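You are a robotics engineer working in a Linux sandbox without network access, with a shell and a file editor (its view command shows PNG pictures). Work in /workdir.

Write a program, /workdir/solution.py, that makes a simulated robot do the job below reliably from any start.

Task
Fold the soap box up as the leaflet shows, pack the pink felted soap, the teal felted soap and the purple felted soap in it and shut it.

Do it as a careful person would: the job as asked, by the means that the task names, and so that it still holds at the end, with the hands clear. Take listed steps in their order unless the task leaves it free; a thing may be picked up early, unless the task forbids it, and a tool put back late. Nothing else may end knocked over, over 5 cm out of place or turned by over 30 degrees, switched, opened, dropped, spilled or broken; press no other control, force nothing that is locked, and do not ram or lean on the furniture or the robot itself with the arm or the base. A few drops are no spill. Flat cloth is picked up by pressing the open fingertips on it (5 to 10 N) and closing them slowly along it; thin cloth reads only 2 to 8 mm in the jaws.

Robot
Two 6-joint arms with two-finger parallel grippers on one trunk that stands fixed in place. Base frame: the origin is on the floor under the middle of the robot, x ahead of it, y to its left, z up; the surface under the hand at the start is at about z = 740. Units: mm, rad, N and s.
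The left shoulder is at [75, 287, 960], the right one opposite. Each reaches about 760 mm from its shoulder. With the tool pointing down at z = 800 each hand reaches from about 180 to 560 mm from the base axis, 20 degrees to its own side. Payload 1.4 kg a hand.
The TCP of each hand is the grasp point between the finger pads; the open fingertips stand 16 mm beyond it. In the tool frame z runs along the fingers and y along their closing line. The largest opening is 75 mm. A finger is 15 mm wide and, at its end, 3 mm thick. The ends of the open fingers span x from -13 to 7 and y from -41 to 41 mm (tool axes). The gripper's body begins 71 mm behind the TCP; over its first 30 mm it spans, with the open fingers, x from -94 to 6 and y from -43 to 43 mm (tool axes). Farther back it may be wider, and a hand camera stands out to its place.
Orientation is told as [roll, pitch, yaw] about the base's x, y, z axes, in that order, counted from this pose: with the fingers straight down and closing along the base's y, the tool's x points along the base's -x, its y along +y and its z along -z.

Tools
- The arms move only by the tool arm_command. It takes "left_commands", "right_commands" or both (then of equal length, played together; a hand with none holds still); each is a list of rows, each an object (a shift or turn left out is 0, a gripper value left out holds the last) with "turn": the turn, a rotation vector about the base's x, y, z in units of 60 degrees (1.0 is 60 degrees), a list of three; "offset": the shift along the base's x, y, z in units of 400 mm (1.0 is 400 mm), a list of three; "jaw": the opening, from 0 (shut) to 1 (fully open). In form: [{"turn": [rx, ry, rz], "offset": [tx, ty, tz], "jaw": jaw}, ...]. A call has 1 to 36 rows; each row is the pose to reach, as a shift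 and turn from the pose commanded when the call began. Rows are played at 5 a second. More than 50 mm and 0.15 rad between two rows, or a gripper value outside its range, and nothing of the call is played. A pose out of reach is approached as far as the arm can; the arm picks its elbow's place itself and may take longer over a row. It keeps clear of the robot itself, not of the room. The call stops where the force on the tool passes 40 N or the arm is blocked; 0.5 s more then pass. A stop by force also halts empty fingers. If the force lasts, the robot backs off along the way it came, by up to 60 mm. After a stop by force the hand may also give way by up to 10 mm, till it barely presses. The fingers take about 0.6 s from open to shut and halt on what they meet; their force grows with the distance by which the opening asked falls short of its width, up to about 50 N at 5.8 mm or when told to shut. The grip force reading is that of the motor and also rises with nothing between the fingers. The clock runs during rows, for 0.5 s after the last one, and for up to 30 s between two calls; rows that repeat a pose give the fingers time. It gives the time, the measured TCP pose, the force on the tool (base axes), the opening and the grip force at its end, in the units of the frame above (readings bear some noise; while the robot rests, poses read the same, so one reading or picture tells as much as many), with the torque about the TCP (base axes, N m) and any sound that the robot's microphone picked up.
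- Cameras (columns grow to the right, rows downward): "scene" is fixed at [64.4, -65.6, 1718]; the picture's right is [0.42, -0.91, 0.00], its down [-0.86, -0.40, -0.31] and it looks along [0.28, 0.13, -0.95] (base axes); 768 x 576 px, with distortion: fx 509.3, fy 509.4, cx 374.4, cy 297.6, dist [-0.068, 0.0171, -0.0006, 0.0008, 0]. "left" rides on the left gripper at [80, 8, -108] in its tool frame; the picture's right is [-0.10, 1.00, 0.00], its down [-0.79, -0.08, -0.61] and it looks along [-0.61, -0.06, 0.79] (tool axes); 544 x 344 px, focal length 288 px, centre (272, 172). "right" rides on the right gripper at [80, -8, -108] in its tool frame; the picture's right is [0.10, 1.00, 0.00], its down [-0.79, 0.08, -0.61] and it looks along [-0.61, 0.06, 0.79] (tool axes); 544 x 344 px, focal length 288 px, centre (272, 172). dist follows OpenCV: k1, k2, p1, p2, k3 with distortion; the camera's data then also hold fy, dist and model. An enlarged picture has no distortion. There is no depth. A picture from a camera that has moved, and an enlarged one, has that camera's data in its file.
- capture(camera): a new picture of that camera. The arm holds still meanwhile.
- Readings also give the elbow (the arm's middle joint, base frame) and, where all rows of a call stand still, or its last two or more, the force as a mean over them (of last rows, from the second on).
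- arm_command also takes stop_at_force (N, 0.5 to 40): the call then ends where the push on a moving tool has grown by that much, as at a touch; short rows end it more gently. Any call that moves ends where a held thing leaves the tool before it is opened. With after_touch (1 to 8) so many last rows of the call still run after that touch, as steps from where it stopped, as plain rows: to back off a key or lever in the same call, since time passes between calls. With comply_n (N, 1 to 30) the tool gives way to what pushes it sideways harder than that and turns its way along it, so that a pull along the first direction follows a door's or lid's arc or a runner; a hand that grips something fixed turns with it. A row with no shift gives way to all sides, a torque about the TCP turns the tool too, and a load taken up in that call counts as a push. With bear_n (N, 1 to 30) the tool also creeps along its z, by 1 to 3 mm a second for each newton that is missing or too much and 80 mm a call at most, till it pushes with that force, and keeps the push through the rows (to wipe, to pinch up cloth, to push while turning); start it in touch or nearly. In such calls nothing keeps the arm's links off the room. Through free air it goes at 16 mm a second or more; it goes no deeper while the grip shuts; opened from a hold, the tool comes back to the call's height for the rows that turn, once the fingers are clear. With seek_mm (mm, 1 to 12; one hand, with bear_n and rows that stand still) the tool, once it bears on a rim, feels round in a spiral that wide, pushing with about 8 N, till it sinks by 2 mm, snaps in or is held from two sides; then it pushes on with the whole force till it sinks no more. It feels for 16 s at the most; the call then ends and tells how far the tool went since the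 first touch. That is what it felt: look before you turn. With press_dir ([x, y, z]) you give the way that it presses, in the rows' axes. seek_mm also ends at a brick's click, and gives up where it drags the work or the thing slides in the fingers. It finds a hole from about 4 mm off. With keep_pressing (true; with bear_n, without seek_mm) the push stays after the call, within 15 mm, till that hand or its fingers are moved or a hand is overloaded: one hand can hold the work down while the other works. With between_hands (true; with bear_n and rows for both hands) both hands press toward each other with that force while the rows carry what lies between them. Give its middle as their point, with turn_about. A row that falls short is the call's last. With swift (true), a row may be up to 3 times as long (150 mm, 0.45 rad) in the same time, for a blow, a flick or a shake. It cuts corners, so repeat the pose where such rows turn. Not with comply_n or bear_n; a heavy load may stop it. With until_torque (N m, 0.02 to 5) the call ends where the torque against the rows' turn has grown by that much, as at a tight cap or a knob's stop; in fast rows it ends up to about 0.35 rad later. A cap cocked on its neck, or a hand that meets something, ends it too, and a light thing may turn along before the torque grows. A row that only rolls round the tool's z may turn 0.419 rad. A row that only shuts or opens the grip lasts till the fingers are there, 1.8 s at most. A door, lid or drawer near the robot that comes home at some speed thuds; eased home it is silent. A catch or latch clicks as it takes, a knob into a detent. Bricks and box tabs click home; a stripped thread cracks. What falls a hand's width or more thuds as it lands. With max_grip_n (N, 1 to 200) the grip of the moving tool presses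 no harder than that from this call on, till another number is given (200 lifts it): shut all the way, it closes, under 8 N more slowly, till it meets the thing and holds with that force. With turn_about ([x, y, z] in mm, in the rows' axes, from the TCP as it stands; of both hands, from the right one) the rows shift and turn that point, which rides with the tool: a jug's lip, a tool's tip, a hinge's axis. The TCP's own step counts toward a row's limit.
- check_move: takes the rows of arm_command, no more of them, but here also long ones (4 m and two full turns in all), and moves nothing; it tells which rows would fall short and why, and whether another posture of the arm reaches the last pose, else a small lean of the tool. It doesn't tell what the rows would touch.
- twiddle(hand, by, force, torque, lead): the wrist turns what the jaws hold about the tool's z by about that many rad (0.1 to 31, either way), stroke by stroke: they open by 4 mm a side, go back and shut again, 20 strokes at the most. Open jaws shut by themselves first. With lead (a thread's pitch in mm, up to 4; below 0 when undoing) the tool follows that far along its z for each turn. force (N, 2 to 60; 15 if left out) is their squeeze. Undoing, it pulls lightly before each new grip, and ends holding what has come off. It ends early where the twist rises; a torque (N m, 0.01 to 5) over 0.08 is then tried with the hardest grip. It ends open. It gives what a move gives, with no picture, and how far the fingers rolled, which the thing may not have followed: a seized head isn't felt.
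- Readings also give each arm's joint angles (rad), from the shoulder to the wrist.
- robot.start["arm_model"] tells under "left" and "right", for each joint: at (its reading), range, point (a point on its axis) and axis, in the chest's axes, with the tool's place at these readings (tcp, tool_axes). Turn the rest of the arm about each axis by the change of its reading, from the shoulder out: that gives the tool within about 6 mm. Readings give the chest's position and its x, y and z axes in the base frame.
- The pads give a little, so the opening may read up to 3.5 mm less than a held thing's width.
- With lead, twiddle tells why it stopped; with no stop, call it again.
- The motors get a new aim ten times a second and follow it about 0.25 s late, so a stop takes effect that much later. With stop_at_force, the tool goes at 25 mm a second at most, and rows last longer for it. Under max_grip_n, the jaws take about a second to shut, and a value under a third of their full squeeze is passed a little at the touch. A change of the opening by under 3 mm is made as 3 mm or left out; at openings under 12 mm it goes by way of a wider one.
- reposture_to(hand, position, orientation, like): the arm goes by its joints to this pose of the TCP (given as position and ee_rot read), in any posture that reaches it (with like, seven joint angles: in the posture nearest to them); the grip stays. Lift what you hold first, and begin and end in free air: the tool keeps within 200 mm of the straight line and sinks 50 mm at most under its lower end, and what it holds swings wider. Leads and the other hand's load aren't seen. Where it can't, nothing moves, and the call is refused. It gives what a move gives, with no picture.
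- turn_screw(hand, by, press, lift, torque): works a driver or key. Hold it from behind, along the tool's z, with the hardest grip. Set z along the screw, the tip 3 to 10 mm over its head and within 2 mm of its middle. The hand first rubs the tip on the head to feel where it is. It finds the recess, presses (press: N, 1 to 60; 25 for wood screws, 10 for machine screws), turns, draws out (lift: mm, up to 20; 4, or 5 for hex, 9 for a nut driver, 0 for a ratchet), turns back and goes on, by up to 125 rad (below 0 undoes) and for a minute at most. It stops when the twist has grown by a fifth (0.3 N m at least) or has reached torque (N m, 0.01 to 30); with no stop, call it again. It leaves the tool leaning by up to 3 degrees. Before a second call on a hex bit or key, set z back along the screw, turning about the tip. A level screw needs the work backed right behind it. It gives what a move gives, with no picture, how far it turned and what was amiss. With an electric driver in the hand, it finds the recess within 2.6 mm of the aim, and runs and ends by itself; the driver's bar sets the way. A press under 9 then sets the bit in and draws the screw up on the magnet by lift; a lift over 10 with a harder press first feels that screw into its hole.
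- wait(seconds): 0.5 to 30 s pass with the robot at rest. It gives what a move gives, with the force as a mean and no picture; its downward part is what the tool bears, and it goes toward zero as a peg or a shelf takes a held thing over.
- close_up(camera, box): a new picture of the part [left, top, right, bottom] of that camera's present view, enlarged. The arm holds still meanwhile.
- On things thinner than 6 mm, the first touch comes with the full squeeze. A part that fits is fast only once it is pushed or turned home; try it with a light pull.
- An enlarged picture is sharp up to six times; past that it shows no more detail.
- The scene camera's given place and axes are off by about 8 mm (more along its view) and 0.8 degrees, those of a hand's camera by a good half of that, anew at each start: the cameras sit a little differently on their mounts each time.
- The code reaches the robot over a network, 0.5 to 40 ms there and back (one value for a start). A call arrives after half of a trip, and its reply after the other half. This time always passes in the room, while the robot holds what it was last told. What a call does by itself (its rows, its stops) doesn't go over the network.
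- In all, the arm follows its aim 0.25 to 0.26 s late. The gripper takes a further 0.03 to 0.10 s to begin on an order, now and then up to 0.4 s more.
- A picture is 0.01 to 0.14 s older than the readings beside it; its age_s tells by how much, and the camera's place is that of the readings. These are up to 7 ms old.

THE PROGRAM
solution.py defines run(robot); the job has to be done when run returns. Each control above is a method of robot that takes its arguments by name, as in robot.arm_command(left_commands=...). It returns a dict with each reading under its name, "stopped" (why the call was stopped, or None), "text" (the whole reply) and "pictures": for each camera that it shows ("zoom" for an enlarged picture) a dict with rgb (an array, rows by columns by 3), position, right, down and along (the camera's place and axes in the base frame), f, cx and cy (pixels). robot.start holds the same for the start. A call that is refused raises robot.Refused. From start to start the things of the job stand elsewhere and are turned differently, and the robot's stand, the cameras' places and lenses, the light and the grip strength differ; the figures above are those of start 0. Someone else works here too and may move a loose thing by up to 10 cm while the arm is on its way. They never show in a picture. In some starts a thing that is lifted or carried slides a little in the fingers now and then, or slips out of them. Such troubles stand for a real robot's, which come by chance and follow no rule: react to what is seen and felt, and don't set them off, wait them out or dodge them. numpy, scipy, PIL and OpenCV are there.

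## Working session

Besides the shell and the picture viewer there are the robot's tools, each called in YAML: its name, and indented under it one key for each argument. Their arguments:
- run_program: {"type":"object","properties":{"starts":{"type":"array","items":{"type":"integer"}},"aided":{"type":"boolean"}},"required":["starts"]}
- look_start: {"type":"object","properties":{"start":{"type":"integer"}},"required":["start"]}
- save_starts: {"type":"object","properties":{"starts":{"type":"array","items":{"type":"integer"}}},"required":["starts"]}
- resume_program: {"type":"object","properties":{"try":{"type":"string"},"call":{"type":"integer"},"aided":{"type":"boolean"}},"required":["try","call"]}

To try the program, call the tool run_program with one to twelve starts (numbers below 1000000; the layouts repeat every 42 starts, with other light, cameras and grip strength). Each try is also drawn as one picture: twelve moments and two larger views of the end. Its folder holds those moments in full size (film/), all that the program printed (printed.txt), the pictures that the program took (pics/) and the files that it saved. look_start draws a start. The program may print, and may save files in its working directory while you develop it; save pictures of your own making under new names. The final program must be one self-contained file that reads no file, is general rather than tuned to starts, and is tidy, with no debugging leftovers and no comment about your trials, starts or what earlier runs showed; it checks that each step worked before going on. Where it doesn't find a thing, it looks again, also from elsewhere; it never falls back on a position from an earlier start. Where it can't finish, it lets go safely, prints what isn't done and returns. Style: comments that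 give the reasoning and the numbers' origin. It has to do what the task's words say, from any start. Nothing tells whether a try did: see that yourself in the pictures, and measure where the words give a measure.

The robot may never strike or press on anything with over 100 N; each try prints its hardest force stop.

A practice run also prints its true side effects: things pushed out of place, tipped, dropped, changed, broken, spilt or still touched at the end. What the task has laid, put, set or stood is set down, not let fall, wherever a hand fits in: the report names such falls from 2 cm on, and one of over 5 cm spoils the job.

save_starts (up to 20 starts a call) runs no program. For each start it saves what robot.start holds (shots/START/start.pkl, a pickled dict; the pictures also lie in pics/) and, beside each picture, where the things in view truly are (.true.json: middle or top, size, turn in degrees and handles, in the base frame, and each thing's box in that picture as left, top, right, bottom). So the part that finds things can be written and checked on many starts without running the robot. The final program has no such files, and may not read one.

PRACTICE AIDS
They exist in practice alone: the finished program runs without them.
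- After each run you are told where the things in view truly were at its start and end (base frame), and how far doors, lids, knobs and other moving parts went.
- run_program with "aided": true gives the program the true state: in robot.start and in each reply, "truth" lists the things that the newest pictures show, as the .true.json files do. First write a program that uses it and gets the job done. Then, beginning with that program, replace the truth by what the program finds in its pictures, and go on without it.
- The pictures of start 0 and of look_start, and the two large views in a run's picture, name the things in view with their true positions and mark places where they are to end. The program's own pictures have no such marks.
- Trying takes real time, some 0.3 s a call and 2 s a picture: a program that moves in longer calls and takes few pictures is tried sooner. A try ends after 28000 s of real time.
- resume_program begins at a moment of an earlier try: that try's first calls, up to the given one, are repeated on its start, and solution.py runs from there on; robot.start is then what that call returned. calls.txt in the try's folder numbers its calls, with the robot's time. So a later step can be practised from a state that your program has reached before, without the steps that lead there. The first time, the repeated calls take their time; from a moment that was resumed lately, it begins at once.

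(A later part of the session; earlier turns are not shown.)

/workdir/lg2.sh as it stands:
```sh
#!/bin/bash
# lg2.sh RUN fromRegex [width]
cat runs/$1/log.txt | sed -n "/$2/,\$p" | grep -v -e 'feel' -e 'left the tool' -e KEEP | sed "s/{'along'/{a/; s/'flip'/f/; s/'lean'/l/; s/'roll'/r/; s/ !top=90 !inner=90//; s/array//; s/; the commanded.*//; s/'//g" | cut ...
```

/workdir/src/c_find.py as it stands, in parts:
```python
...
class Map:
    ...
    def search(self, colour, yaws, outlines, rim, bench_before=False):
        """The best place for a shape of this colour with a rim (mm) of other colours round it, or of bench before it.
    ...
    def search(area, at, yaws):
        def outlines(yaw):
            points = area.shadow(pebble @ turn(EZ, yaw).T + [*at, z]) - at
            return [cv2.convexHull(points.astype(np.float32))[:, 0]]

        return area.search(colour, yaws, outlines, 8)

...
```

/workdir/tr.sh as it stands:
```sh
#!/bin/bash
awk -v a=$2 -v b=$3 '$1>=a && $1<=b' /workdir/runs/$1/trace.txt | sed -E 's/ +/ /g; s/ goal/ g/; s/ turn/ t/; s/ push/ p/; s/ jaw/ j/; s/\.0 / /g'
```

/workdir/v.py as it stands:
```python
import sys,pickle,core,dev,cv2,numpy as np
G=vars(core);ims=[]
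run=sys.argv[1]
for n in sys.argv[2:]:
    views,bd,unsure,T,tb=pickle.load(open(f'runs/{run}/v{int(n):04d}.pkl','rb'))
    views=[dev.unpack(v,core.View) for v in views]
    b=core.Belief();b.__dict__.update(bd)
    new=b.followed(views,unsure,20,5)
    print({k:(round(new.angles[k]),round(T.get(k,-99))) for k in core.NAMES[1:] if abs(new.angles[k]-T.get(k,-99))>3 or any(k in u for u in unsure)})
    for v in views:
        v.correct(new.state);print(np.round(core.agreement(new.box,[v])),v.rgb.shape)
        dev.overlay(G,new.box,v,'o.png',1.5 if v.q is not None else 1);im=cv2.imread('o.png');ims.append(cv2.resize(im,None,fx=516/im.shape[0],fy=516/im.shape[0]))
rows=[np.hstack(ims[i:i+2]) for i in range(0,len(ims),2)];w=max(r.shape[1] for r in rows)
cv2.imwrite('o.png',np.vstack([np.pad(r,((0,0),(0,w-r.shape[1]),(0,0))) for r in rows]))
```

View /workdir/o.png

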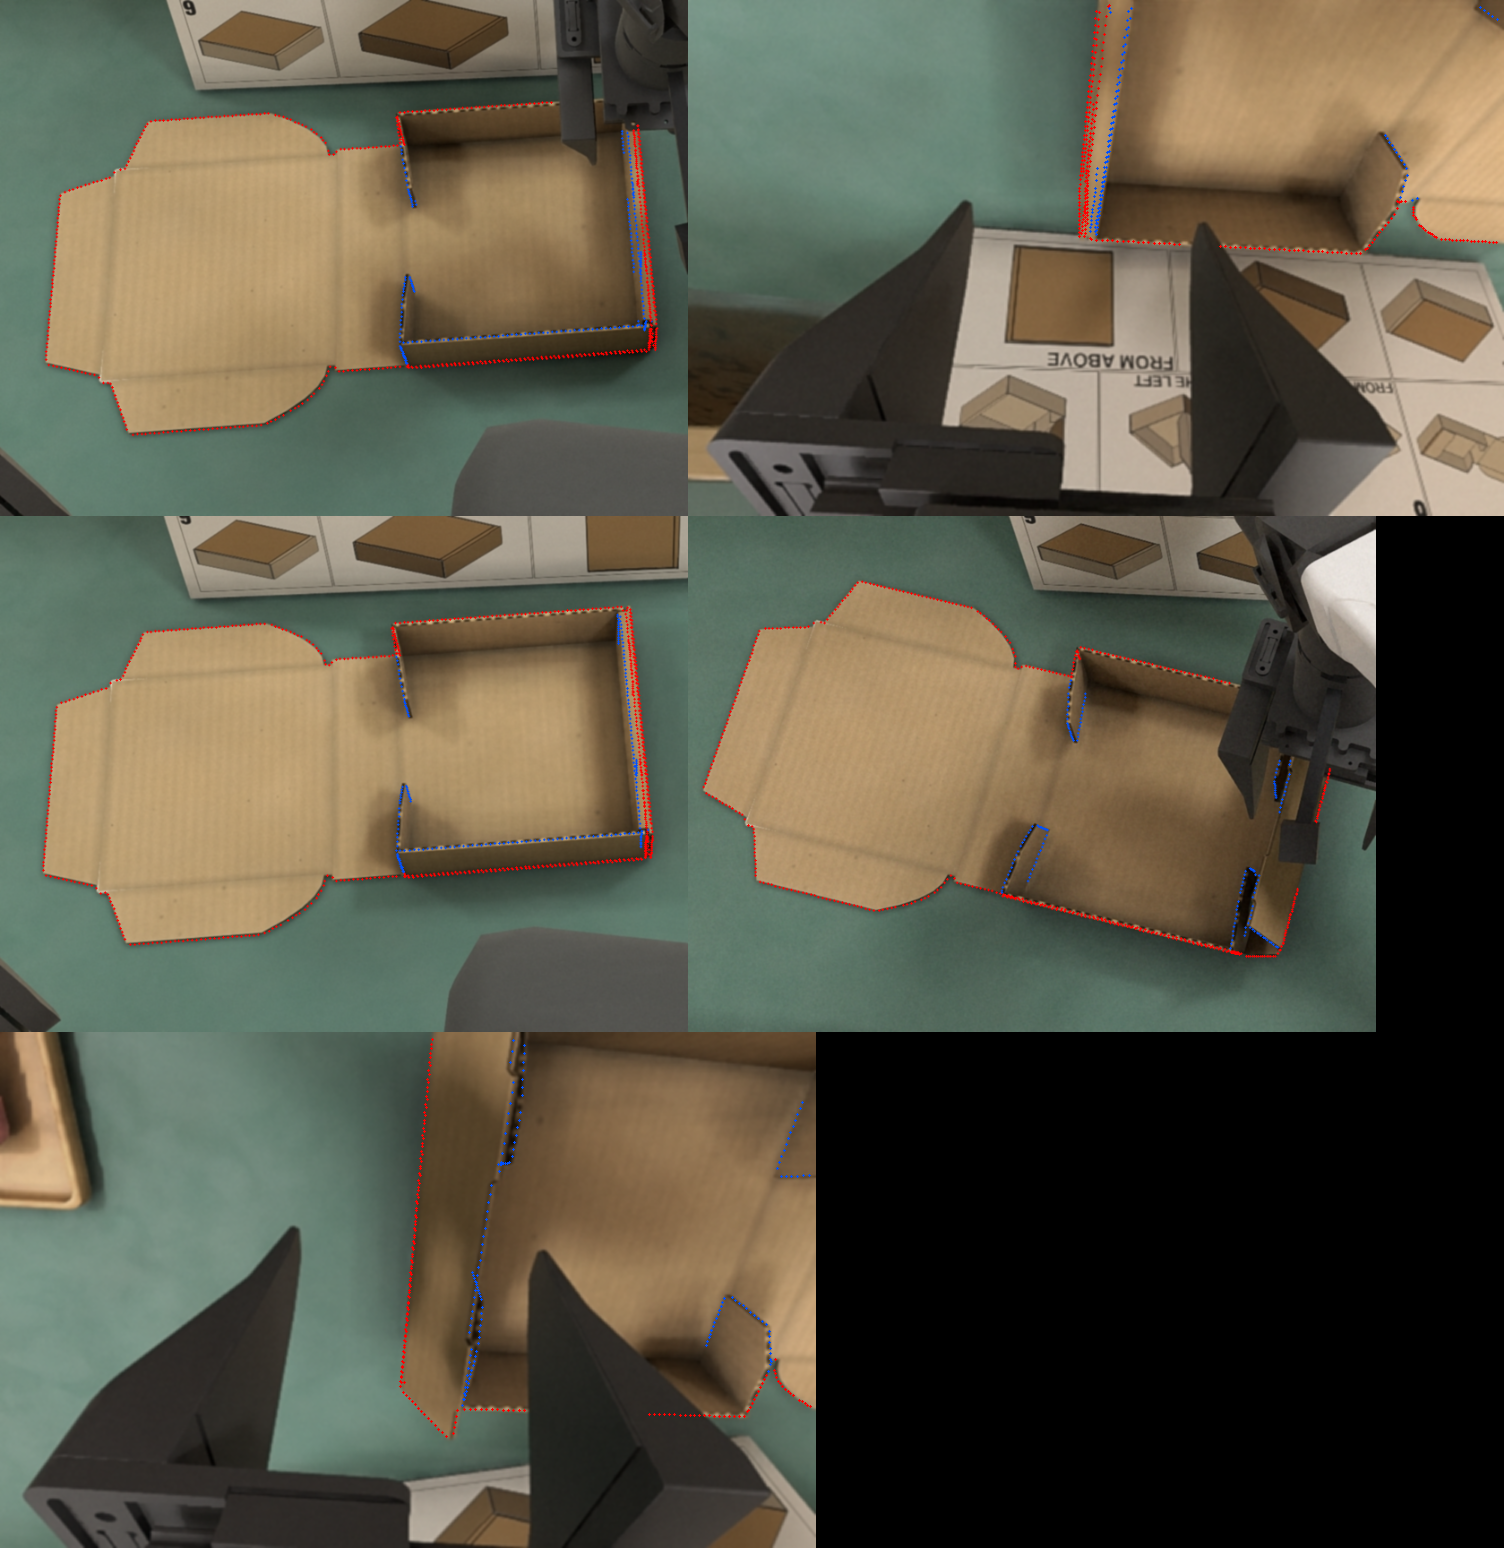

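```bash
cd /workdir; for s in 14 28 23 11; do echo "== $s"; ./lg2.sh 098_start$s 'STEP 6' 150 | sed '/STEP 7/q' | grep -e ridge -e jaws -e TEXT -e seen -e 'roll 0 10' | tail -$([ $s = 28 ] && echo 22 || echo 9); grep -E 'top=|END' runs/098_start$s/log.txt | tail -2 | cut -c1-150; done; ./tr.sh 098_start28 598 626
```

```text
== 14
612 jaws 7 (390 125 -4) 
614 jaws 12 (390 125 -4) 
617 ridge 28 [ 64.7 -77.9  46.9] (390 125 -4) 
619 jaws 7 (390 125 -4) 
621 jaws 12 (390 125 -4) 
625 ridge 34 [ 60.2 -78.3  42.3] (390 125 -4) top=74
627 jaws 7 (390 125 -4) 
629 jaws 12 (390 125 -4) inner=105
636   seen 390 122 -4 front=90 top=89 inner=90  0.90 | (388 123 -4) inner=107 top=72
1119   seen 398 116 -2 back=90 lid=87 !inner=90 !top=90 !FBE=101 0.83 | (397 118 -2) back=88 flap=87
1125 END (397 118 -2) 
== 28
554   seen 389 97 1 front=53 top=32 inner=75 !near=90 !NFE=90 !far=90 !FFE=90 0.67 | (396 98 1) 
557   seen 393 98 1  !near=90 !far=90 !top=32 !inner=75 0.74 | (396 98 1) NFE=93 front=54 top=22 inner=47 FFE=90
597 roll 0 10 [-2.6  4.5] 3 (394 95 2) top=58
607 ridge 20 [ 65.2 -86.   56.3] (394 95 2) top=59 inner=120
609 jaws 7 (394 95 2) 
611 jaws 12 (393 94 2) front=90 top=70 inner=106
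614 ridge 28 [ 65.  -77.6  47.5] (393 94 2) 
616 jaws 7 (394 94 2) inner=109
618 jaws 12 (394 94 2) 
622 ridge 34 [ 65.2 -77.3  42.5] (394 94 2) top=71
624 jaws 7 (394 94 2) 
626 jaws 12 (394 94 2) 
633   seen 406 95 5 front=43 top=27 inner=18 !near=90 !far=90 0.37 | (410 69 6) near=83 NFE=88 front=54 far=83 top=40 inner=72 FFE=88
638   seen 404 105 5 front=56 top=25 inner=16 !near=90 !far=90 0.39 | (410 69 6) 
640   seen 404 69 5 front=53 top=54 inner=55 !near=90 !far=90 0.66 | (410 69 6) 
643   seen 407 69 5  !near=90 !far=90 !top=54 !inner=55 0.78 | (410 69 6) 
675 roll 0 10 [ 2.5 12.2] 3 (409 71 6) NFE=90 top=62 inner=116 FFE=90
  TEXT 684 [heard: click, click]
685 ridge 20 [ 62.3 -86.9  54.2] (404 65 6) near=89 far=89 top=80 inner=100
687 jaws 7 (404 65 6) 
689 jaws 12 (404 65 6) 
696   seen 400 62 5 front=91 top=90 inner=90  0.84 | (401 63 5) 
1084   seen 390 126 -3 back=89 lid=89 !NBE=100 !FBE=99 !top=90 !inner=90 0.86 | (391 130 -3) back=88 lid=94 flap=86
1090 END (391 130 -3) 
== 23
637 roll 0 10 [0.5 5.2] 6 (374 91 -8) top=54 inner=122
650 ridge 20 [-73.6 -84.7  55. ] (373 91 -7) top=60 inner=119
652 jaws 7 (373 91 -7) 
654 jaws 12 (374 90 -8) top=70 inner=104
659 ridge 28 [-74.3 -84.6  50.7] (374 90 -7) inner=106
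661 jaws 7 (373 90 -7) near=88 top=74 far=88
  TEXT 662 [heard: click, click]
663 jaws 12 (373 90 -7) top=89 inner=91
670   seen 374 88 -7 front=90 top=90 inner=90  0.82 | (373 90 -7) 
670   seen 374 88 -7 front=90 top=90 inner=90  0.82 | (373 90 -7) 
700   seen 372 88 -7 flap=27  0.88 | (373 89 -7) top=88 flap=24
== 11
614   seen 449 161 -11  !near=90 !top=32 !inner=75 !far=90 0.71 | (453 160 -10) front=53 top=13 inner=56
627   seen 441 125 -3 near=95 !top=32 !inner=75 !far=90 0.58 | (433 124 -4) 
630   seen 429 124 -5  !near=95 !top=32 !inner=75 !far=90 0.64 | (433 124 -4) 
660 roll 0 10 [-0.2 10.7] 8 (430 122 -4) top=56 inner=121
  TEXT 672 [heard: click, click]
673 ridge 20 [-73.3 -84.1  51.6] (430 121 -4) near=89 front=90 top=80 inner=100 far=89
675 jaws 7 (430 121 -4) 
677 jaws 12 (430 121 -4) 
684   seen 429 121 -4 front=90 top=90 inner=90  0.85 | (430 122 -4) 
1127   seen 421 164 2 back=90 lid=88 !NBE=99 !top=90 !inner=90 0.87 | (419 165 2) back=88 flap=87
1133 END (419 165 2) 
598 roll_front r g -20.1 -90.1 1.2 off 0.5 2.4 1.1 t 0.4 -0.1 0.2 F 0 0 -5 p 0.1 -0.2 -5.2 j 10/8.3 45N |7|
598 roll_front l g -0 30 2.7 off -18.4 2 -0.7 t 0.3 4 0.1 F 0 0 -18 p 0.8 0 -18.4 j 0/0 43N |20|
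599 draw_out l g -10.1 48.4 63.2 off 2 -0.4 -0.4 t 0.2 -0.5 -0.1 F 0 0 0 p -0.2 0.2 0.3 j 0/0 44N |3|
601 lock_front l g 66 -82 63 off 2.9 1.3 -1 t 0.5 0.2 -0.7 F 0 0 0 p -0.5 -0.3 0.1 j 0/0 43N |9|
606 lock_front l g 66 -82 53 off 1.8 0.5 -1.4 t 0.1 0.6 -0.1 F 0 0 -20 p -0.5 0.2 -19.6 j 0/0 43N |23|
608 lock_front r g -20.1 -90.1 1.2 off 0.5 1.1 0.6 t 0.2 -0.1 0.1 F 0 0 -5 p 0 -0.1 -5.1 j 7/8.7 20N |6|
610 lock_front r g -20.1 -90.1 1.2 off -0.7 2.6 -1 t 0.4 -0.1 0.3 F 0 0 -5 p -0.1 -0.4 -4.3 j 12/12.7 5N |6|
613 lock_front l g 66 -82 53 off 1.7 9.1 -10 t 3.4 0.1 -0.7 F 0 0 -28 p -1 -0.6 -26.9 j 0/0 43N |28|
615 lock_front r g -20.1 -90.1 1.2 off -0.5 0.9 -1.2 t 0.2 0 -0 F 0 0 -5 p -0.1 -0.2 -4.4 j 7/8.6 34N |7|
617 lock_front r g -20.1 -90.1 1.2 off -0.7 -0.1 -1.3 t 0.1 0.1 -0.1 F 0 0 -5 p -0.1 -0.1 -4.5 j 12/11.6 0N |6|
621 lock_front l g 66 -82 53 off 1.9 9.5 -14.7 t 4.9 -0.6 -1.1 F 0 0 -34 p -1.1 0.2 -32.1 j 0/0 42N |34|
623 lock_front r g -20.1 -90.1 1.2 off -1.1 0.8 -1.4 t 0.2 0.2 0 F 0 0 -5 p -0 -0.2 -4.4 j 7/8.6 36N |6|
625 lock_front r g -20.1 -90.1 1.2 off -0.8 -0.8 -1.4 t -0.1 0.1 -0.1 F 0 0 -5 p -0.1 -0 -4.5 j 12/11.6 0N |5|
```

```bash
cd /workdir; ./lg2.sh 098_start18 'STEP 0' 190 | sed '/STEP 4/q' | grep -v -e '^room' -e calibrate | cut -c1-190 | sed -n '1,200p' | grep -v '^R ' | head -70
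```

```text
STEP 0 finding the blank
 edge 180.0 0.8 [552. 268.] 0
6   seen 381 223 5   0.99 | (376 223 6) 
  TEXT 17 ["left hand out of reach, approached as far as the arm can: row 14 (row 14: the arm would meet the robots body; short by 1.0 mm and 0.087 rad)"]
MISHAP 19 a move was cut short
 edge 180.0 0.8 [552. 268.] 0
25   seen 381 223 5   0.99 | (376 223 6) 
 edge 180.0 0.8 [548. 268.] 0
STEP 1 the side walls
plan the near 31.6 left {a: 0, f: -1, l: 0, r: 35}
56   seen 377 223 6   0.97 | (376 223 6) 
80   seen 379 224 6 near=16  0.97 | (377 223 6) near=17
plan the near 33.4 left {a: 0, f: -1, l: 0, r: 35}
106   seen 385 225 6 near=29  0.95 | (383 224 6) near=30
plan the near 21.2 left {a: 0, f: 1, l: 0, r: 35}
109   seen 384 227 6   0.93 | (383 224 6) 
  TEXT 116 [stopped in row 5 (left hand): the force on the tool passed its limit at 40 N (the readings are from after the stop)]
MISHAP 118 a move was cut short
123   seen 388 224 6 near=29  0.99 | (388 222 6) 
plan the near 21.2 left {a: 0, f: 1, l: 0, r: 35}
126   seen 389 223 6   0.95 | (388 222 6) 
145   seen 392 222 6 near=71  0.86 | (391 221 6) near=72
147   seen 391 223 6   0.84 | (391 221 6) 
plan moving the box 41.9 left {a: 0, f: 1, l: 0, r: 35}
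151   seen 391 222 6   0.86 | (391 221 6) 
161   seen 388 183 -4 near=71  0.94 | (389 181 -4) 
plan the near 12.2 left {a: 0, f: 1, l: 0, r: 35}
164   seen 388 182 -4   0.90 | (389 181 -4) 
175 flat 152 [38.2  5.4] [14.1 19.6] (390 181 -4) near=139 NBE=-9 NFE=-9
181   seen 389 183 -4 near=82 NFE=-0 NBE=-3  0.89 | (390 181 -4) near=82 NBE=0 NFE=0
183   seen 389 183 -4   0.97 | (390 181 -4) 
plan moving the box 56.1 left {a: 0, f: 1, l: 0, r: 35}
187   seen 389 182 -4   0.95 | (390 181 -4) 
199   seen 355 200 -8 near=82  0.96 | (356 198 -8) 
plan the far 10.8 left {a: -60, f: 1, l: 0, r: 35}
202   seen 356 198 -8   0.95 | (356 198 -8) 
226   seen 354 200 -9 far=7  0.95 | (354 198 -9) far=7
plan the far 12.9 left {a: -60, f: 1, l: 0, r: 35}
253   seen 351 201 -9 far=17  0.95 | (351 199 -9) far=19
plan the far 17.6 left {a: -60, f: 1, l: 0, r: 35}
277   seen 353 200 -10 far=31  0.95 | (353 199 -10) far=31
plan the far 11.9 left {a: -60, f: 1, l: 0, r: 35}
296   seen 354 201 -11 far=72  0.96 | (355 200 -11) far=72
plan the far 24.5 left {a: 0, f: 1, l: 0, r: 35}
299   seen 354 201 -11   0.92 | (355 200 -11) 
310 flat 152 [45.2  5.1] [20.  18.1] (353 200 -11) far=140 FBE=-11 FFE=-12
316   seen 351 203 -11 far=85 FFE=-0 FBE=-3  0.83 | (351 200 -11) far=83 FBE=0 FFE=0
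STEP 2 the far front ear
plan the far front ear 10.6 right {far: 1, back: -1, tilt: 34, away: 270, spin: 240} {a: 55, f: 1, l: -15, r: 35}
320   seen 349 205 -11   0.97 | (351 200 -11) 
331 swept [6.2 0.4 2.8] (351 201 -12) far=88 FFE=160
339   seen 351 204 -11 far=84 FFE=94  0.94 | (351 201 -12) far=84 FFE=94
STEP 3 the near front ear
plan the near front ear 16.9 right {far: -1, back: -1, tilt: 34, away: 315, spin: 150} {a: 35, f: 1, l: 15, r: 35}
342   seen 346 206 -11   0.91 | (351 201 -12) 
355 swept [-4.1  0.8  5. ] (352 201 -12) near=87 NFE=152
363   seen 351 206 -11 near=83 NFE=-0  0.93 | (355 201 -12) near=83 NFE=89
plan the near front ear 16.9 right {far: -1, back: -1, tilt: 34, away: 315, spin: 150} {a: 35, f: 1, l: 15, r: 35}
379 swept [-3.6  0.9  4.3] (357 200 -12) near=87 NFE=164
387   seen 356 204 -12 near=83 NFE=-0  0.92 | (359 200 -12) near=83 NFE=97
plan the near front ear 12.4 right {far: -1, back: -1, tilt: 22, away: 315, spin: 150} {a: 35, f: 1, l: 15, r: 35}
390   seen 356 204 -12  !NFE=-0 0.92 | (359 200 -12) 
403 swept [-3.  -0.   2.5] (363 198 -13) near=87 NFE=172
411   seen 361 202 -13 near=81 NFE=-0  0.90 | (364 198 -13) near=83 NFE=103
MISHAP 411 the near front ear does not stay in
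416   seen 363 201 -13  !NFE=-0 0.92 | (364 198 -13) 
plan the near front ear 13.1 right {far: -1, back: -1, tilt: 22, away: 315, spin: 150} {a: 35, f: 1, l: 15, r: 35}
419   seen 362 202 -13  !NFE=-0 0.85 | (364 198 -13) 
431 swept [-6.2  3.2  3.6] (366 196 -14) near=88 NFE=157
439   seen 364 200 -13 near=81 NFE=-0  0.91 | (367 196 -14) near=83 NFE=103
```

```bash
cd /workdir; ./lg2.sh 098_start23 'STEP 11' 200 | head -70; cat src/g_pack.py
```

```text
STEP 11 packing the soaps
  spots (82, ([ 283., -201.])) (65, array([ 275., -285.])) (71, array([ 265., -370.]))
plan the pink soap 0.4 left {f: -1, l: 0, rolls: (0, 0), turned: 0}
  soap pink 82.7 [ 282. -213.] -7.5 expected [ 283. -201.] -7.5 [([282.0, -200.0, 755.0], 174.0)]
  spots (82, ([ 283., -201.])) (65, array([ 275., -285.])) (71, array([ 265., -370.]))
plan the pink soap 0.4 left {f: -1, l: 0, rolls: (0, 0), turned: 0}
  soap pink 82.5 [ 283. -212.] -7.5 expected [ 283. -201.] -7.5 [([282.0, -200.0, 755.0], 174.0)]
MISHAP 995 a pose is out of reach
1000   seen 396 127 -1   0.87 | (399 131 -1) 
  spots (82, ([ 283., -203.])) (65, array([ 274., -285.])) (72, array([ 265., -370.]))
plan the pink soap 0.7 left {f: -1, l: -12, rolls: (0, 0), turned: 0}
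  soap pink 81.4 [ 282. -212.] -7.5 expected [ 283. -203.] -7.5 [([282.0, -202.0, 755.0], 174.0)]
1015   seen 397 128 -1   0.73 | (399 131 -1) 
  soap pink 76.6 [358.7 102.2] 90.0 expected [358.7  99.2] 88.8 [([363.0, 106.0, 833.0], -91.0)]
  soap pink 81.0 [360.4  99.5] 87.5 expected [361.4  99.5] 88.8 [([365.0, 104.0, 754.0], -91.0)]
  spots (81, ([364., 101.])) (65, array([ 274., -285.])) (72, array([ 265., -370.]))
plan the pink soap 18.4 left {f: -1, l: 0, rolls: (0, 0), turned: 180}
  soap pink 78.6 [361.  95.] 90.0 expected [364. 101.] 90.0 [([365.0, 104.0, 754.0], -91.0)]
1040   seen 393 125 -1   0.80 | (398 130 -2) 
  soap pink 75.9 [393.8 170.2] -2.5 expected [397.8 170.2] -1.4 [([399.0, 176.0, 836.0], -2.0)]
  soap pink 82.6 [396.1 163.8] -2.5 expected [394.1 165.8] -1.4 [([400.0, 173.0, 754.0], -2.0)]
  spots (81, ([399., 169.])) (66, array([ 274., -285.])) (71, array([ 264., -370.]))
plan the teal soap -18.8 right {f: 1, l: -12, rolls: (-8, -8), turned: 0}
MISHAP 1052 the arms have no room for the teal soap
1053   seen 395 128 -2   0.86 | (398 131 -2) FBE=95
  spots (81, ([399., 170.])) (65, array([ 274., -285.])) (72, array([ 265., -370.]))
plan the teal soap 6.3 right {f: -1, l: 0, rolls: (8, 0), turned: 180}
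  soap teal 72.0 [ 273. -286.] 172.5 expected [ 274. -285.] 167.5 [([273.0, -285.0, 755.0], 174.0)]
1067   seen 396 127 -2   0.84 | (398 131 -2) 
  soap teal 70.9 [ 284.1 -210. ] -5.0 expected [ 281.1 -210. ] -7.5 [([284.0, -211.0, 839.0], 174.0)]
  soap teal 71.2 [ 284.  -213.1] -10.0 expected [ 284.  -213.1] -7.5 [([284.0, -213.0, 755.0], 174.0)]
  spots (81, ([399., 169.])) (66, array([ 284., -213.])) (71, array([ 264., -370.]))
plan the purple soap 2.2 right {f: 1, l: 12, rolls: (0, 0), turned: 0}
  soap purple 77.8 [ 261. -368.] -5.0 expected [ 264. -370.] -5.0 [([264.0, -369.0, 755.0], 174.0)]
1092   seen 395 127 -2   0.85 | (398 131 -2) 
  soap purple 73.2 [ 287.3 -212.3] -7.5 expected [ 282.3 -212.3] -7.5 [([288.0, -214.0, 838.0], 172.0)]
  soap purple 54.0 [ 283.1 -210.8] -7.5 expected [ 282.1 -211.8] -7.5 [([282.0, -212.0, 778.0], 173.0)]
CRASH Traceback (most recent call last):
  File "/workdir/dev.py", line 78, in dev_run
    try: G[persist](rig,*step)
         ~~~~~~~~~~~~^^^^^^^^^^^
  File "solution.py", line 2375, in persist
    return step(rig, *arguments)
  File "solution.py", line 2132, in pack
    spots = locate_soaps(rig)
  File "solution.py", line 2032, in locate_soaps
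    hand = HANDS[y < 100]
           ~~~~~^^^^^^^^^
TypeError: tuple indices must be integers or slices, not numpy.bool



# ---------------------------------------------------------------- packing

# Places (u, v, yaw) that leave room for the fingers between the soaps, and for wings and flap round them.
SEATS = [(0, 41, 0), (35, -29, 90), (-35, -29, 90)]
# A soap's middle when it lies on the tray or in the box.
SOAP_Z = TABLE + 15


class Grasp:
    """Poses across a soap's short side. The hand leans along the soap; the fingers may roll a little across it."""

    def __init__(self, flip, lean, rolls, turned):
        self.flip, self.lean, self.rolls, self.turned = flip, lean, rolls, turned

    def pose(self, xy, yaw, roll, up):
        R = turn(EZ, yaw) @ turn(EX, roll) @ turn(EY, self.lean) @ aim(-EZ, EY * self.flip)
        return Pose([*xy, SOAP_Z + up], R, (0, 0, 10))

    def take(self, spot, up=0):
        return self.pose(spot.xy, spot.yaw, self.rolls[0], up)

    def put(self, box, seat, up=0):
        return self.pose(box.world([*seat[:2], 0])[:2], box.yaw + seat[2] + self.turned, self.rolls[1], up)


def plan_grasp(box, fixtures, spot, seat, hands=HANDS):
    """A grasp that suits where a soap lies and its seat, or the one of them that is given."""
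    def poses(grasp):
        return [pose for up in (0, 80) for pose in (spot and grasp.take(spot, up), seat and grasp.put(box, seat, up)) if pose]

    options = [(abs(lean) / 6 + (abs(a) + abs(b)) / 3 + 4 * (hand == "left"), hand, Grasp(flip, lean, (a, b), turned))
               for hand, flip, lean, a, b, turned in itertools.product(
                   hands, (1, -1), (0, 12, -12, 24, -24, 34, -34), (0, 8, -8), (0, 8, -8), (0, 180))]
    # The baskets on the bench are 50 mm high.
    return choose(options, poses, np.vstack([fixtures, card_spheres(box)]), 62, floor=48)


def locate_soaps(rig):
    """Looks for the soaps with the scene camera, then with the hands' cameras over the box and the bench."""
    rig.park()
    view, spots = rig.look("scene"), dict.fromkeys(SOAPS, Spot(0, None, 0))
    for x, y in [(330, -200), rig.box.xy, *itertools.product((560, 330), (-100, -380, 250)), (None, None)]:
        spots = {colour: max(spot, find_soap(view, colour, SOAP_Z), key=lambda s: s.quality) for colour, spot in spots.items()}
        if x is None or min(spot.quality for spot in spots.values()) > 0.5:
            break
        hand = HANDS[y < 100]
        if poses := viewpoints(rig, hand, vec(x, y, TABLE)):
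            rig.park(OTHER[hand])
            rig.travel(hand, poses[len(poses) // 2])
            view = rig.look(hand)
    log('  spots', *[(round(s.quality * 100), s.xy) for s in spots.values()])  #D
    for colour, spot in spots.items():
        if spot.quality < 0.36:
            raise Mishap("the " + colour + " soap is not to be seen")
    return spots


def look_at_soap(rig, hand, colour, spot, z=SOAP_Z):
    """The soap as the hand's camera has it, with the yaw that is nearest to the expected one."""
    found = find_soap(rig.look(hand), colour, z, spot.xy)
    found = found._replace(yaw=spot.yaw + (found.yaw - spot.yaw + 90) % 180 - 90)
    log('  soap', colour, found.quality * 100, found.xy, found.yaw, 'expected', spot.xy, spot.yaw, [(t['centre'], t['yaw']) for n, t in rig.robot.new.items() if colour in n])  #D
    return found


def draw_nearer(rig, colour, spot):
    """The shut fingers hook a soap that is too far for a grasp: pressed from above, it would take the tray along."""
    way, out = turn(EZ, spot.yaw) @ EY, vec(*spot.xy - shoulder("right")[:2], 0)
    way = way * np.sign(way @ out) if abs(way @ unit(out)) > 0.8 else unit(out)

    def poses(site, at=spot):
        R = aim(way * sin(site[0]) - EZ * cos(site[0]), way * site[1])
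        behind = Pose(vec(*at.xy, SOAP_Z - 1) + way * 38, R)
        # A grasp reaches 550 mm from the shoulder.
        return [behind.shifted(EZ * 60), behind.shifted(EZ * 24), behind, behind.shifted(way * min(525 - way @ out, -40))]

    options = [(tilt / 10, "right", (tilt, flip)) for tilt in (30, 37, 44, 51, 58) for flip in (1, -1)]
    site = feasible(choose(options, poses, rig.fixtures, 0), "the " + colour + " soap").site
    rig.travel("right", poses(site)[0], jaw=0)
    found = look_at_soap(rig, "right", colour, spot)
    if found.quality < 0.3 or np.linalg.norm(found.xy - spot.xy) > 30:
        return
    _, over, behind, end = poses(site, found)
    rig.move("right", over, speed=6)
    rig.settle("right", 1.5)
    rig.move("right", behind, end, speed=6)
    rig.move("right", end.shifted(way * 14 + EZ * 10), end.shifted(way * 14 + EZ * 50))


def set_down(rig, hand, pose):
    rig.move(hand, pose.shifted(EZ * 10))
    rig.settle(hand, 1.5)
    rig.move(hand, pose.shifted(-EZ), speed=6)
    rig.grip(hand, 57)
    rig.move(hand, pose.shifted(EZ * 80), speed=15)


def move_soap(rig, colour, spot, seat):
    """Takes a soap to its seat; returns whether it is seen to lie there."""
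    _, hand, grasp, _ = feasible(plan_grasp(rig.box, rig.fixtures, spot, seat), "the " + colour + " soap")
    rig.park(OTHER[hand])
    rig.travel(hand, grasp.take(spot, 80), jaw=66)
    found = look_at_soap(rig, hand, colour, spot)
    if found.quality < 0.35 or np.linalg.norm(found.xy - spot.xy) > 35 or abs(found.yaw - spot.yaw) > 25:
        return False
    rig.move(hand, grasp.take(found, 30))
    rig.settle(hand, 1.5)
    rig.move(hand, grasp.take(found), speed=8)
    # Felt gives: at 20 N the soap reads 47 to 48 mm.
    if rig.pose(hand, (0, 0, 10)).x[2] > SOAP_Z + 7 or not 40 < rig.grip(hand, 0, 20, rows=6) < 56:
        draw_out(rig, hand, 66, 0, 70)
        return False
    rig.vacated = rig.vacated or found
    try:
        rig.move(hand, grasp.take(found, 80))
        rig.travel(hand, grasp.put(rig.box, seat, 80), carrying=True)
        if rig.opening(hand) < 35:
            raise Mishap("the " + colour + " soap has slipped")
        rig.observe(hand)
        # The soap may have slid along the fingers.
        pose, here = grasp.put(rig.box, seat), rig.pose(hand, (0, 0, 10)).x
        held = look_at_soap(rig, hand, colour, Spot(0, here[:2], rig.box.yaw + seat[2]), here[2])
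        length = turn(EZ, rig.box.yaw + seat[2]) @ EX
        slid = np.clip((held.xy - here[:2]) @ length[:2], -25, 25) * (held.quality > 0.3)
        set_down(rig, hand, pose.shifted(-length * slid))
    except Mishap:
        if 35 < rig.opening(hand) and rig.jaw[hand] == 0:
            rig.travel(hand, grasp.take(found, 80), carrying=True)
            set_down(rig, hand, grasp.take(found))
        raise
    placed = look_at_soap(rig, hand, colour, Spot(0, pose.x[:2], rig.box.yaw + seat[2]))
    return placed.quality > 0.28 and np.linalg.norm(placed.xy - pose.x[:2]) < 13


def pack(rig):
    """Nearest first, which clears the tray for sliding the farther ones; one that lies askew in the box before all."""
    def margin(colour, seat):
        return plan_grasp(rig.box, rig.fixtures, spots[colour], seat).margin

    def rank(colour):
        awkward = margin(colour, SEATS[2]) < 0
        return not in_box[colour], awkward, np.linalg.norm(spots[colour].xy - shoulder("right")[:2])

    for _ in range(14):
        make_room(rig, room_to_finish)
        spots = locate_soaps(rig)
        in_box = {colour: abs(rig.box.local([*spot.xy, 0])[:2]).max() < 70 for colour, spot in spots.items()}
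        rig.seated = {colour: seat for colour, seat in rig.seated.items() if in_box[colour]}
        if len(rig.seated) == len(SOAPS):
            return
        colour = min((colour for colour in SOAPS if colour not in rig.seated), key=rank)
        spot, seat = spots[colour], next(seat for seat in SEATS if seat not in rig.seated.values())
        if spot.xy[0] > 520 and margin(colour, None) < 6:
            draw_nearer(rig, colour, spot)
        elif margin(colour, SEATS[2]) < 0 and rig.vacated and np.linalg.norm(rig.vacated.xy - spot.xy) > 60:
            # No grasp suits both ends of the way: it is changed at the place that another soap has left.
            move_soap(rig, colour, spot, (*rig.box.local([*rig.vacated.xy, 0])[:2], rig.vacated.yaw - rig.box.yaw))
        elif not in_box[colour] and seat == SEATS[0] and margin(colour, seat) < 6:
            # The right hand does not reach the back seat: the left one takes the soap on from the front.
            move_soap(rig, colour, spot, SEATS[2])
        elif move_soap(rig, colour, spot, seat):
            rig.seated[colour] = seat
    raise Mishap("the soaps will not go in")


# ---------------------------------------------------------------- shutting

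LID_STATES = ([(back, lid) for back in between(0, 90) for lid in (back / 8, back / 2, back)]
              + [(90, lid) for lid in between(12, 90)])


def lever(hinge, box, angle, force=0):
    """The shut fingers are behind the lid, which has swung by this angle; first the back wall turns, then the lid."""
    reach = np.interp(angle, [125, 160], [140, 65])
    place = vec(0, CARD / 2) + WALL * heading(min(angle, 90)) + reach * heading(angle) + 2.5 * heading(angle - 90)
    roll, lean = (np.interp(angle, [30, 90, 160], keys) for keys in ([-58, -40, -45], [-42, -28, -15]))
    return hinge.tip(box, place, roll, 0, 0, heading(angle + 90) * force * 140 / reach, lean + hinge.lean)


def behind(hinge, box, outside, up, press=0):
    """The shut fingers stand on the table this far behind the back wall, as a stop for the box."""
    return hinge.tip(box, (-outside, up), -18, 0, 0, (0, -press), hinge.lean - 10)


def on_lid(hinge, box, rise, back, roll, opening, force=(0, 0)):
    """One fingertip is on the lid, `back` mm behind the flap; the lid rises to the front by this angle."""
    place = vec(2 * HALF, WALL + CARD / 2) + (LID - back) * heading(rise) + CARD / 2 * heading(rise + 90)
    return hinge.tip(box, place, roll, opening, -1, force)


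def tucking(hinge, box, rise, force=3):
    """The other finger lies flat on the flap and holds it at 110 degrees, so that its edge clears the front wall."""
    return on_lid(hinge, box, rise, 52, rise - 20, 50, -force * heading(rise))


def plan_lever(box, fixtures):
    def poses(hinge):
        return ([lever(hinge, box, 8).withdrawn(30), *(lever(hinge, box, a, 1.2) for a in (8, 30, 60, 90, 125, 160)),
                 behind(hinge, box, 6, 1.5, 12)])

    return choose(hinges("back", ["left"], leans=(0, 10, -10, 20, -20, 32)), poses, fixtures, 0)


def plan_tuck(box, fixtures, back):
    def poses(hinge):
        return [on_lid(hinge, box, 20, 36, 0, 75).shifted(EZ * 50), tucking(hinge, box, 19), tucking(hinge, box, 9),
                on_lid(hinge, box, 0, 48, -1, 75, (0, -6))]

    other = [arm_spheres("left", pose.joints("left"), 0) for pose in (lever(back, box, 160), behind(back, box, 6, 1.5))]
    return choose(hinges("front", ["right"]), poses, np.vstack([fixtures, *other]), 70)


def room_to_finish(box, fixtures):
    """The margin of a place for all that remains once the wings are up."""
    margin, _, back, _ = plan_lever(box, fixtures)
    if margin < -20:
        return margin
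    return min(margin, plan_tuck(box, fixtures, back).margin, plan_flap(box, fixtures).margin,
               *(plan_grasp(box, fixtures, None, seat, ["right"]).margin - 4 for seat in SEATS[1:]))


def swing_lid(rig, hinge):
    """Pushes the lid over until it is 20 degrees short of shut; the wings go inside the walls on the way."""
    box = rig.box
    start = max(box.angles["back"] + box.angles["lid"] - 8, 1)
    first = lever(hinge, box, start)
    rig.travel("left", first.withdrawn(30), jaw=0)
    rig.unsure = {BACK: LID_STATES}
    rig.move("left", first)
    rig.move("left", *(lever(hinge, box, a, 1.2) for a in np.linspace(start, 160, int((160 - start) / 5) + 2)[1:]), speed=15)
    rig.belief.angles |= {"back": 90, "lid": 70}


def tuck_flap(rig, hinge, back):
    """The right hand takes the lid over and leads the flap in; the left one keeps the box from sliding."""
    box = rig.box
    rig.move("right", on_lid(hinge, box, 19, 36, 0, 75))
    rig.settle("right", 1.5)
    here = rig.pose("left")
    rig.move("left", here, here.shifted(box.R @ [0, 10, 20]), behind(back, box, 20, 75), behind(back, box, 14, 10), speed=15)
    rig.settle("left")
    rig.move("left", *(behind(back, box, 6, 1.5, press) for press in (0, 4, 12)), speed=4)
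    truth(rig, f'stop {hinge.felt(rig, "right")} {hinge.felt(rig, "right", 1)}', 'right')  #D
    keep(rig, 'stop')  #D
    rig.move("right", tucking(hinge, box, 19), jaw=50, speed=4)
    truth(rig, f'in {hinge.felt(rig, "right")} {hinge.felt(rig, "right", 1)}', 'right')  #D
    rig.move("right", *(tucking(hinge, box, rise) for rise in (16, 13, 10, 8)), speed=4)
    truth(rig, f'down {hinge.felt(rig, "right")} {hinge.felt(rig, "right", 1)}', 'right')  #D
    rig.move("right", tucking(hinge, box, 8, 0), speed=6)
    rig.move("right", on_lid(hinge, box, 7, 48, -2, 75), jaw=75, speed=3)
    rig.move("right", *(on_lid(hinge, box, 0, 48, -1, 75, (0, -press)) for press in (2, 6)), speed=4)
    truth(rig, f'home {hinge.felt(rig, "right")} {hinge.felt(rig, "right", 1)}', 'right')  #D
    rig.wait(3)
    rest = on_lid(hinge, box, 0, 48, -1, 75)
    rig.move("right", rest, rest.shifted(EZ * 35), speed=2)
    draw_out(rig, "left", back=40)


def is_shut(box):
    return box.angles["back"] > 84 and box.angles["back"] + box.angles["lid"] > 176


def shut(rig):
    for _ in range(4):
        if is_shut(rig.box):
            return
        if lid_height(rig.box) < 18:
            fold_flap(rig, SOAP_SIZE[2] + 2)
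        if rig.box.angles["back"] < 45:
            make_room(rig, room_to_finish)
        back = feasible(plan_lever(rig.box, rig.fixtures), "the lid").site
        hinge = feasible(plan_tuck(rig.box, rig.fixtures, back), "the flap").site
        rig.park("right")
        swing_lid(rig, back)
        rig.travel("right", on_lid(hinge, rig.box, 20, 36, 0, 75).shifted(EZ * 50), jaw=75)
        rig.unsure = {("lid",): between(30, 80)}
        rig.observe("right")
        rig.unsure = {BACK: LID_STATES}
        if rig.box.angles["lid"] < 58:
            raise Mishap("the wings have caught on the walls")
        tuck_flap(rig, hinge, back)
        rig.belief.angles["flap"] = 85
        hover(rig, "right", on_lid(hinge, rig.box, 20, 0, 0, 75).shifted(EZ * 50))
    if not is_shut(rig.box):
        raise Mishap("the lid does not stay shut")
```

```bash
cd /workdir; python3 - <<'E'
import re
o=open('ev_old.txt').read().split('\n')[1].split();n=open('ev_new.txt').read().split('\n')[1].split()
f=lambda l:[x for x in l if not re.search(':(front|top|inner)=',x)]
print('gone',*[x for x in f(o) if x not in n]);print('new',*[x for x in f(n) if x not in o]);print('both',*[x[3:] for x in f(n) if x in o])
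E
cat src/c_find.py; python3 - <<'E'
import cv2,numpy as np,glob
a=[cv2.imread(sorted(glob.glob(f'/workdir/runs/098_start{s}/pics/*_scene.png'),key=lambda f:int(f.split('/')[-1].split('_')[0]))[k]) for s,k in((23,-3),(24,2))]
cv2.imwrite('/workdir/o.png',np.hstack(a))
E
```

```text
gone 098s1/v1078:lid=70(94) 098s28/v0125:near=57(82)
new 098s1/v1078:lid=80(94) 098s10/v0325:FBE=102(96) 098s28/v0125:near=60(82)
both s1/v0183:near=77(72) s1/v0307:FFE=98(90) s1/v0860:FW=14(6) s1/v1071:lid=84(94) s10/v0146:NFE=-45(0) s11/v0389:NFE=99(94) s11/v0824:NW=32(26) s11/v1127:lid=88(93) s12/v0324:FBE=-45(-1) s12/v0341:FBE=-45(-1) s12/v0395:NFE=108(102) s14/v1010:lid=1(6) s14/v1119:lid=88(93) s18/v0387:NFE=0(97) s18/v0411:NFE=0(103) s18/v0439:NFE=0(103) s18/v0464:NFE=0(103) s18/v0486:NFE=-1(103) s18/v0514:NFE=0(103) s23/v0147:NBE=-45(0) s23/v0284:FBE=-6(0) s23/v0337:NFE=100(94) s24/v0336:NFE=44(89) s24/v0359:NFE=93(98) s28/v0063:near=37(24) s28/v0125:NBE=8(0) s28/v0138:near=92(82) s28/v0246:FBE=-45(0) s28/v0788:NW=39(27) s28/v0852:FW=17(7) s28/v0932:FW=85(94) s28/v1084:lid=89(94)


# ---------------------------------------------------------------- finding things

# Colours as the logarithms of red and of blue over green, after the white balance.
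CHROMA = {"bench": (-0.2, -0.12), "card": (0.17, -0.33), "paper": (0.06, -0.1),
          "pink": (0.31, 0.08), "teal": (-0.43, -0.02), "purple": (0.2, 0.32)}
SOAPS = ("pink", "teal", "purple")
SOAP_SIZE = vec(74, 48, 23)
Spot = namedtuple("Spot", "quality xy yaw")


class Map:
    """A view redrawn on the level plane at height z, in cells of `step` mm; rows run along x."""

    def __init__(self, view, centre, half, step, z=TABLE):
        self.eye, self.z, self.step, self.corner = view.p, z, step, vec(*centre) - half
        axes = [np.arange(c, c + 2 * h + 1, step) for c, h in zip(self.corner, half)]
        px = view.project(np.stack(np.meshgrid(*axes, [z], indexing="ij"), -1)[:, :, 0])
        self.seen = view.shows(px)
        rgb = np.log(np.nan_to_num([view.sample(view.rgb[..., k], px) for k in range(3)]) + 2)
        self.distance = {name: np.hypot(rgb[0] - rgb[1] - r, rgb[2] - rgb[1] - b) for name, (r, b) in CHROMA.items()}

    def likeness(self, colour):
        """1 where this colour is the nearest; 0 where another is or nothing is seen."""
        others = np.min([d for name, d in self.distance.items() if name != colour], 0)
        return np.clip(0.5 + (np.minimum(others, 0.25) - self.distance[colour]) / 0.1, 0, 1) * self.seen

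    def shadow(self, x):
        """Where the camera sees these points on the plane."""
        return (self.eye + (x - self.eye) * (self.z - self.eye[2]) / (x[:, 2:] - self.eye[2]))[:, :2]

    def outlines(self, box):
        return [self.shadow(np.c_[PANELS[name][3], np.zeros(len(PANELS[name][3]))] @ R.T + t)
                for name, (R, t) in box.placed().items()]

    def drawn(self, polygons, corner, shape):
        image = np.zeros(shape, np.float32)
        for polygon in polygons:
            cv2.fillPoly(image, [np.rint((polygon - corner)[:, ::-1] / self.step * 8).astype(np.int32)], 1, shift=3)
        return image

    def search(self, colour, yaws, outlines, rim, bench_before=False):
        """The best place for a shape of this colour with a rim (mm) of other colours round it, or of bench before it.

        `outlines` gives the shape's polygons about its origin for a yaw.
        """
        own = self.likeness(colour).astype(np.float32)
        wrong = 1 - self.likeness("bench").astype(np.float32) if bench_before else own
        ring = cv2.getStructuringElement(cv2.MORPH_ELLIPSE, (2 * int(rim / self.step) + 1,) * 2)
        ring[:len(ring) // 2] *= not bench_before
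        best = Spot(-2, None, None)
        for yaw in yaws:
            polygons = outlines(yaw)
            n = int((abs(np.vstack(polygons)).max() + rim) / self.step) + 2
            shape = self.drawn(polygons, -n * self.step, (2 * n + 1,) * 2)
            border = cv2.dilate(shape, ring) - shape
            fit = (cv2.filter2D(own, -1, shape / shape.sum(), borderType=cv2.BORDER_CONSTANT)
                   - cv2.filter2D(wrong, -1, border / border.sum()))
            if fit.max() > best.quality:
                best = Spot(fit.max(), self.corner + self.step * vec(*np.unravel_index(fit.argmax(), fit.shape)), yaw)
        return best


def bench_map(view):
    return Map(view, (480, 100), (380, 640), 4)


def rectangle(low, high, yaw):
    corners = vec(low, (high[0], low[1]), high, (low[0], high[1]))
    return corners @ turn(EZ, yaw)[:2, :2].T


def find_box(view, box):
    """Searches the bench for the card, folded as `box` is."""
    bench = bench_map(view)
    return bench.search("card", range(-180, 180, 3),
                        lambda yaw: [outline - box.xy for outline in bench.outlines(Box(box.xy, yaw, box.angles))], 14)


def bare_bench(view):
    """The cells of the bench's map that a view shows green; a hand's view counts within 450 mm."""
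    bench = bench_map(view)
    green = cv2.medianBlur((bench.likeness("bench") > 0.5).astype(np.uint8), 5) > 0
    x, y = np.indices(green.shape) * bench.step + (bench.corner - view.p[:2])[:, None, None]
    return green & ((view.q is None) | (np.hypot(x, y) < 450))


def bench_edge(view, bare):
    """The x of the bench's near edge, which runs along y. Where it is hidden, green begins later."""
    bench = bench_map(view)
    return bench.corner[0] + bench.step * np.percentile([column.argmax() for column in bare.T if column.sum() > 12], 12)


def free_bench(view, box, bare):
    """A function that tells how far points are from other things on the bench, of which more is known to be `bare`."""
    bench = bench_map(view)
    # The tray has the card's colour, and may have been moved to where the bench was bare.
    own = cv2.dilate(bench.drawn(bench.outlines(box), bench.corner, bare.shape), np.ones((7, 7))) > 0
    free = bare & (bench.likeness("card") < 0.5) | bare_bench(view) | own
    edge = int((view.edge - bench.corner[0]) / bench.step)
    free[:edge + 12] |= ~bench.seen[:edge + 12]
    free[:edge + 5] = True
    distance = cv2.distanceTransform(cv2.medianBlur(free.astype(np.uint8), 5), cv2.DIST_L2, 3) * bench.step
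    return lambda x: map_coordinates(distance, ((x[:, :2] - bench.corner) / bench.step).T, order=1, mode="nearest")


def find_leaflet(view):
    """Finds the middle of the leaflet's foot: a strip of paper 420 mm long with bench before it."""
    return Map(view, (680, 140), (240, 500), 4).search(
        "paper", range(-16, 17, 2), lambda yaw: [rectangle((0, -210), (16, 210), yaw)], 24, bench_before=True)


def leaflet_spheres(spot):
    """The leaflet is 297 mm high and its top leans back by 65 mm."""
    x = vec(*itertools.product(np.linspace(0, 1, 15), np.linspace(-215, 215, 21)))
    x = np.c_[65 * x[:, 0], x[:, 1], 297 * x[:, 0]] @ turn(EZ, spot.yaw).T + [*spot.xy, TABLE]
    return np.c_[x, np.full(len(x), 8)]


def find_soap(view, colour, z, near=None):
    """Searches for a soap whose middle is at height z: on all the bench, or within 120 mm of `near`."""
    ring = np.array([(x * a, y * b) for x, y in ((37, 12), (34, 20), (26, 24)) for a in (-1, 1) for b in (-1, 1)])
    # It is rounded like a pebble: widest at half height.
    pebble = np.vstack([np.c_[ring * k, np.full(len(ring), h)] for k, h in ((1, -3), (1, 3), (0.85, 10))])

    def search(area, at, yaws):
        def outlines(yaw):
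            points = area.shadow(pebble @ turn(EZ, yaw).T + [*at, z]) - at
            return [cv2.convexHull(points.astype(np.float32))[:, 0]]

        return area.search(colour, yaws, outlines, 8)

    area = Map(view, (480, -80), (380, 560), 4, z) if near is None else Map(view, near, (160, 160), 4, z)
    rough = search(area, area.corner + vec(*area.seen.shape) * 2, range(0, 180, 15))
    return search(Map(view, rough.xy, (60, 60), 1, z), rough.xy, rough.yaw + np.arange(-20, 21, 2.5))
```

View /workdir/o.png

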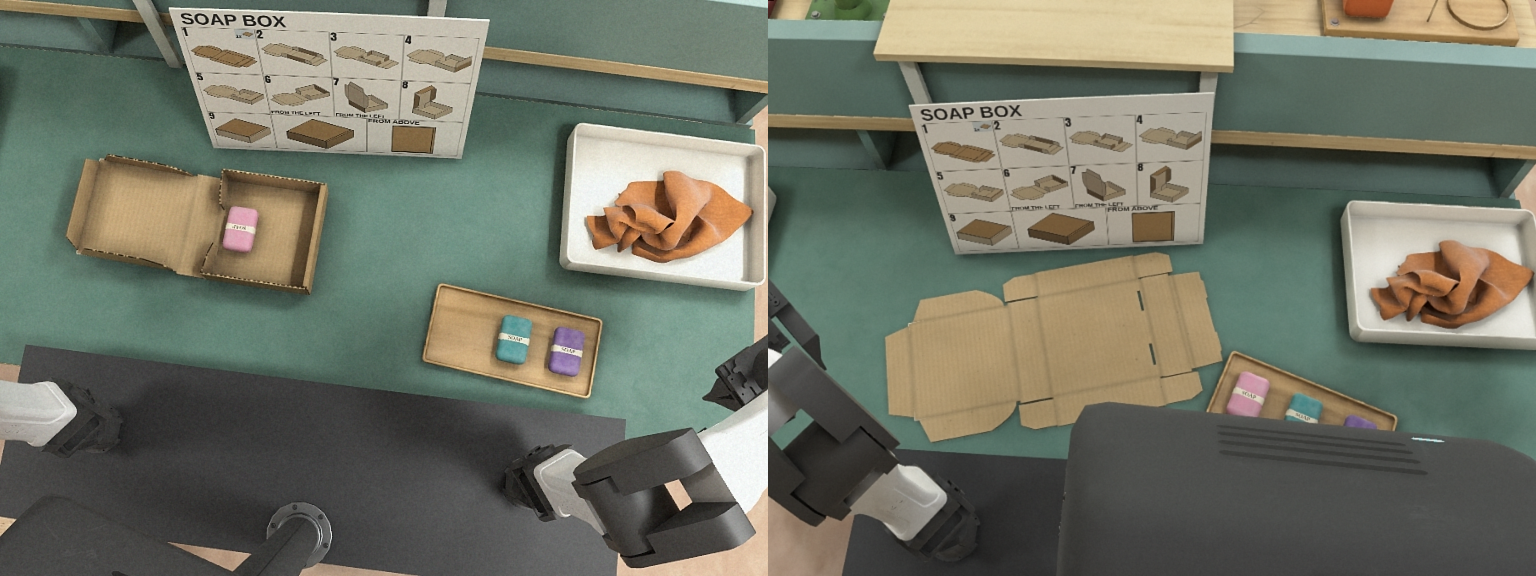

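```bash
cd /workdir; python3 v.py 098_start18 387; cp o.png o1.png; python3 v.py 098_start28 125; cp o.png o2.png;  python3 v.py 098_start24 336; python3 -c "
import cv2,numpy as np
a=[cv2.imread(f) for f in('o1.png','o2.png','o.png')];w=max(x.shape[1] for x in a)
im=np.vstack([np.pad(x,((0,0),(0,w-x.shape[1]),(0,0))) for x in a]);cv2.imwrite('o.png',cv2.resize(im,None,fx=.85,fy=.85,interpolation=cv2.INTER_AREA))"
```

```text
{'far back ear': (-3, 0), 'near': (84, 83), 'near front ear': (0, 97), 'near back ear': (-3, 0)}
[356. 445.] (576, 768, 3)
[366. 388.] (344, 544, 3)
{'near': (60, 82), 'near front ear': (0, 0), 'near back ear': (8, 0)}
[326. 331.] (576, 768, 3)
[ 95. 103.] (344, 544, 3)
{'near': (85, 83), 'near front ear': (43, 89), 'near back ear': (-3, 0)}
[400. 532.] (576, 768, 3)
[345. 394.] (344, 544, 3)
```

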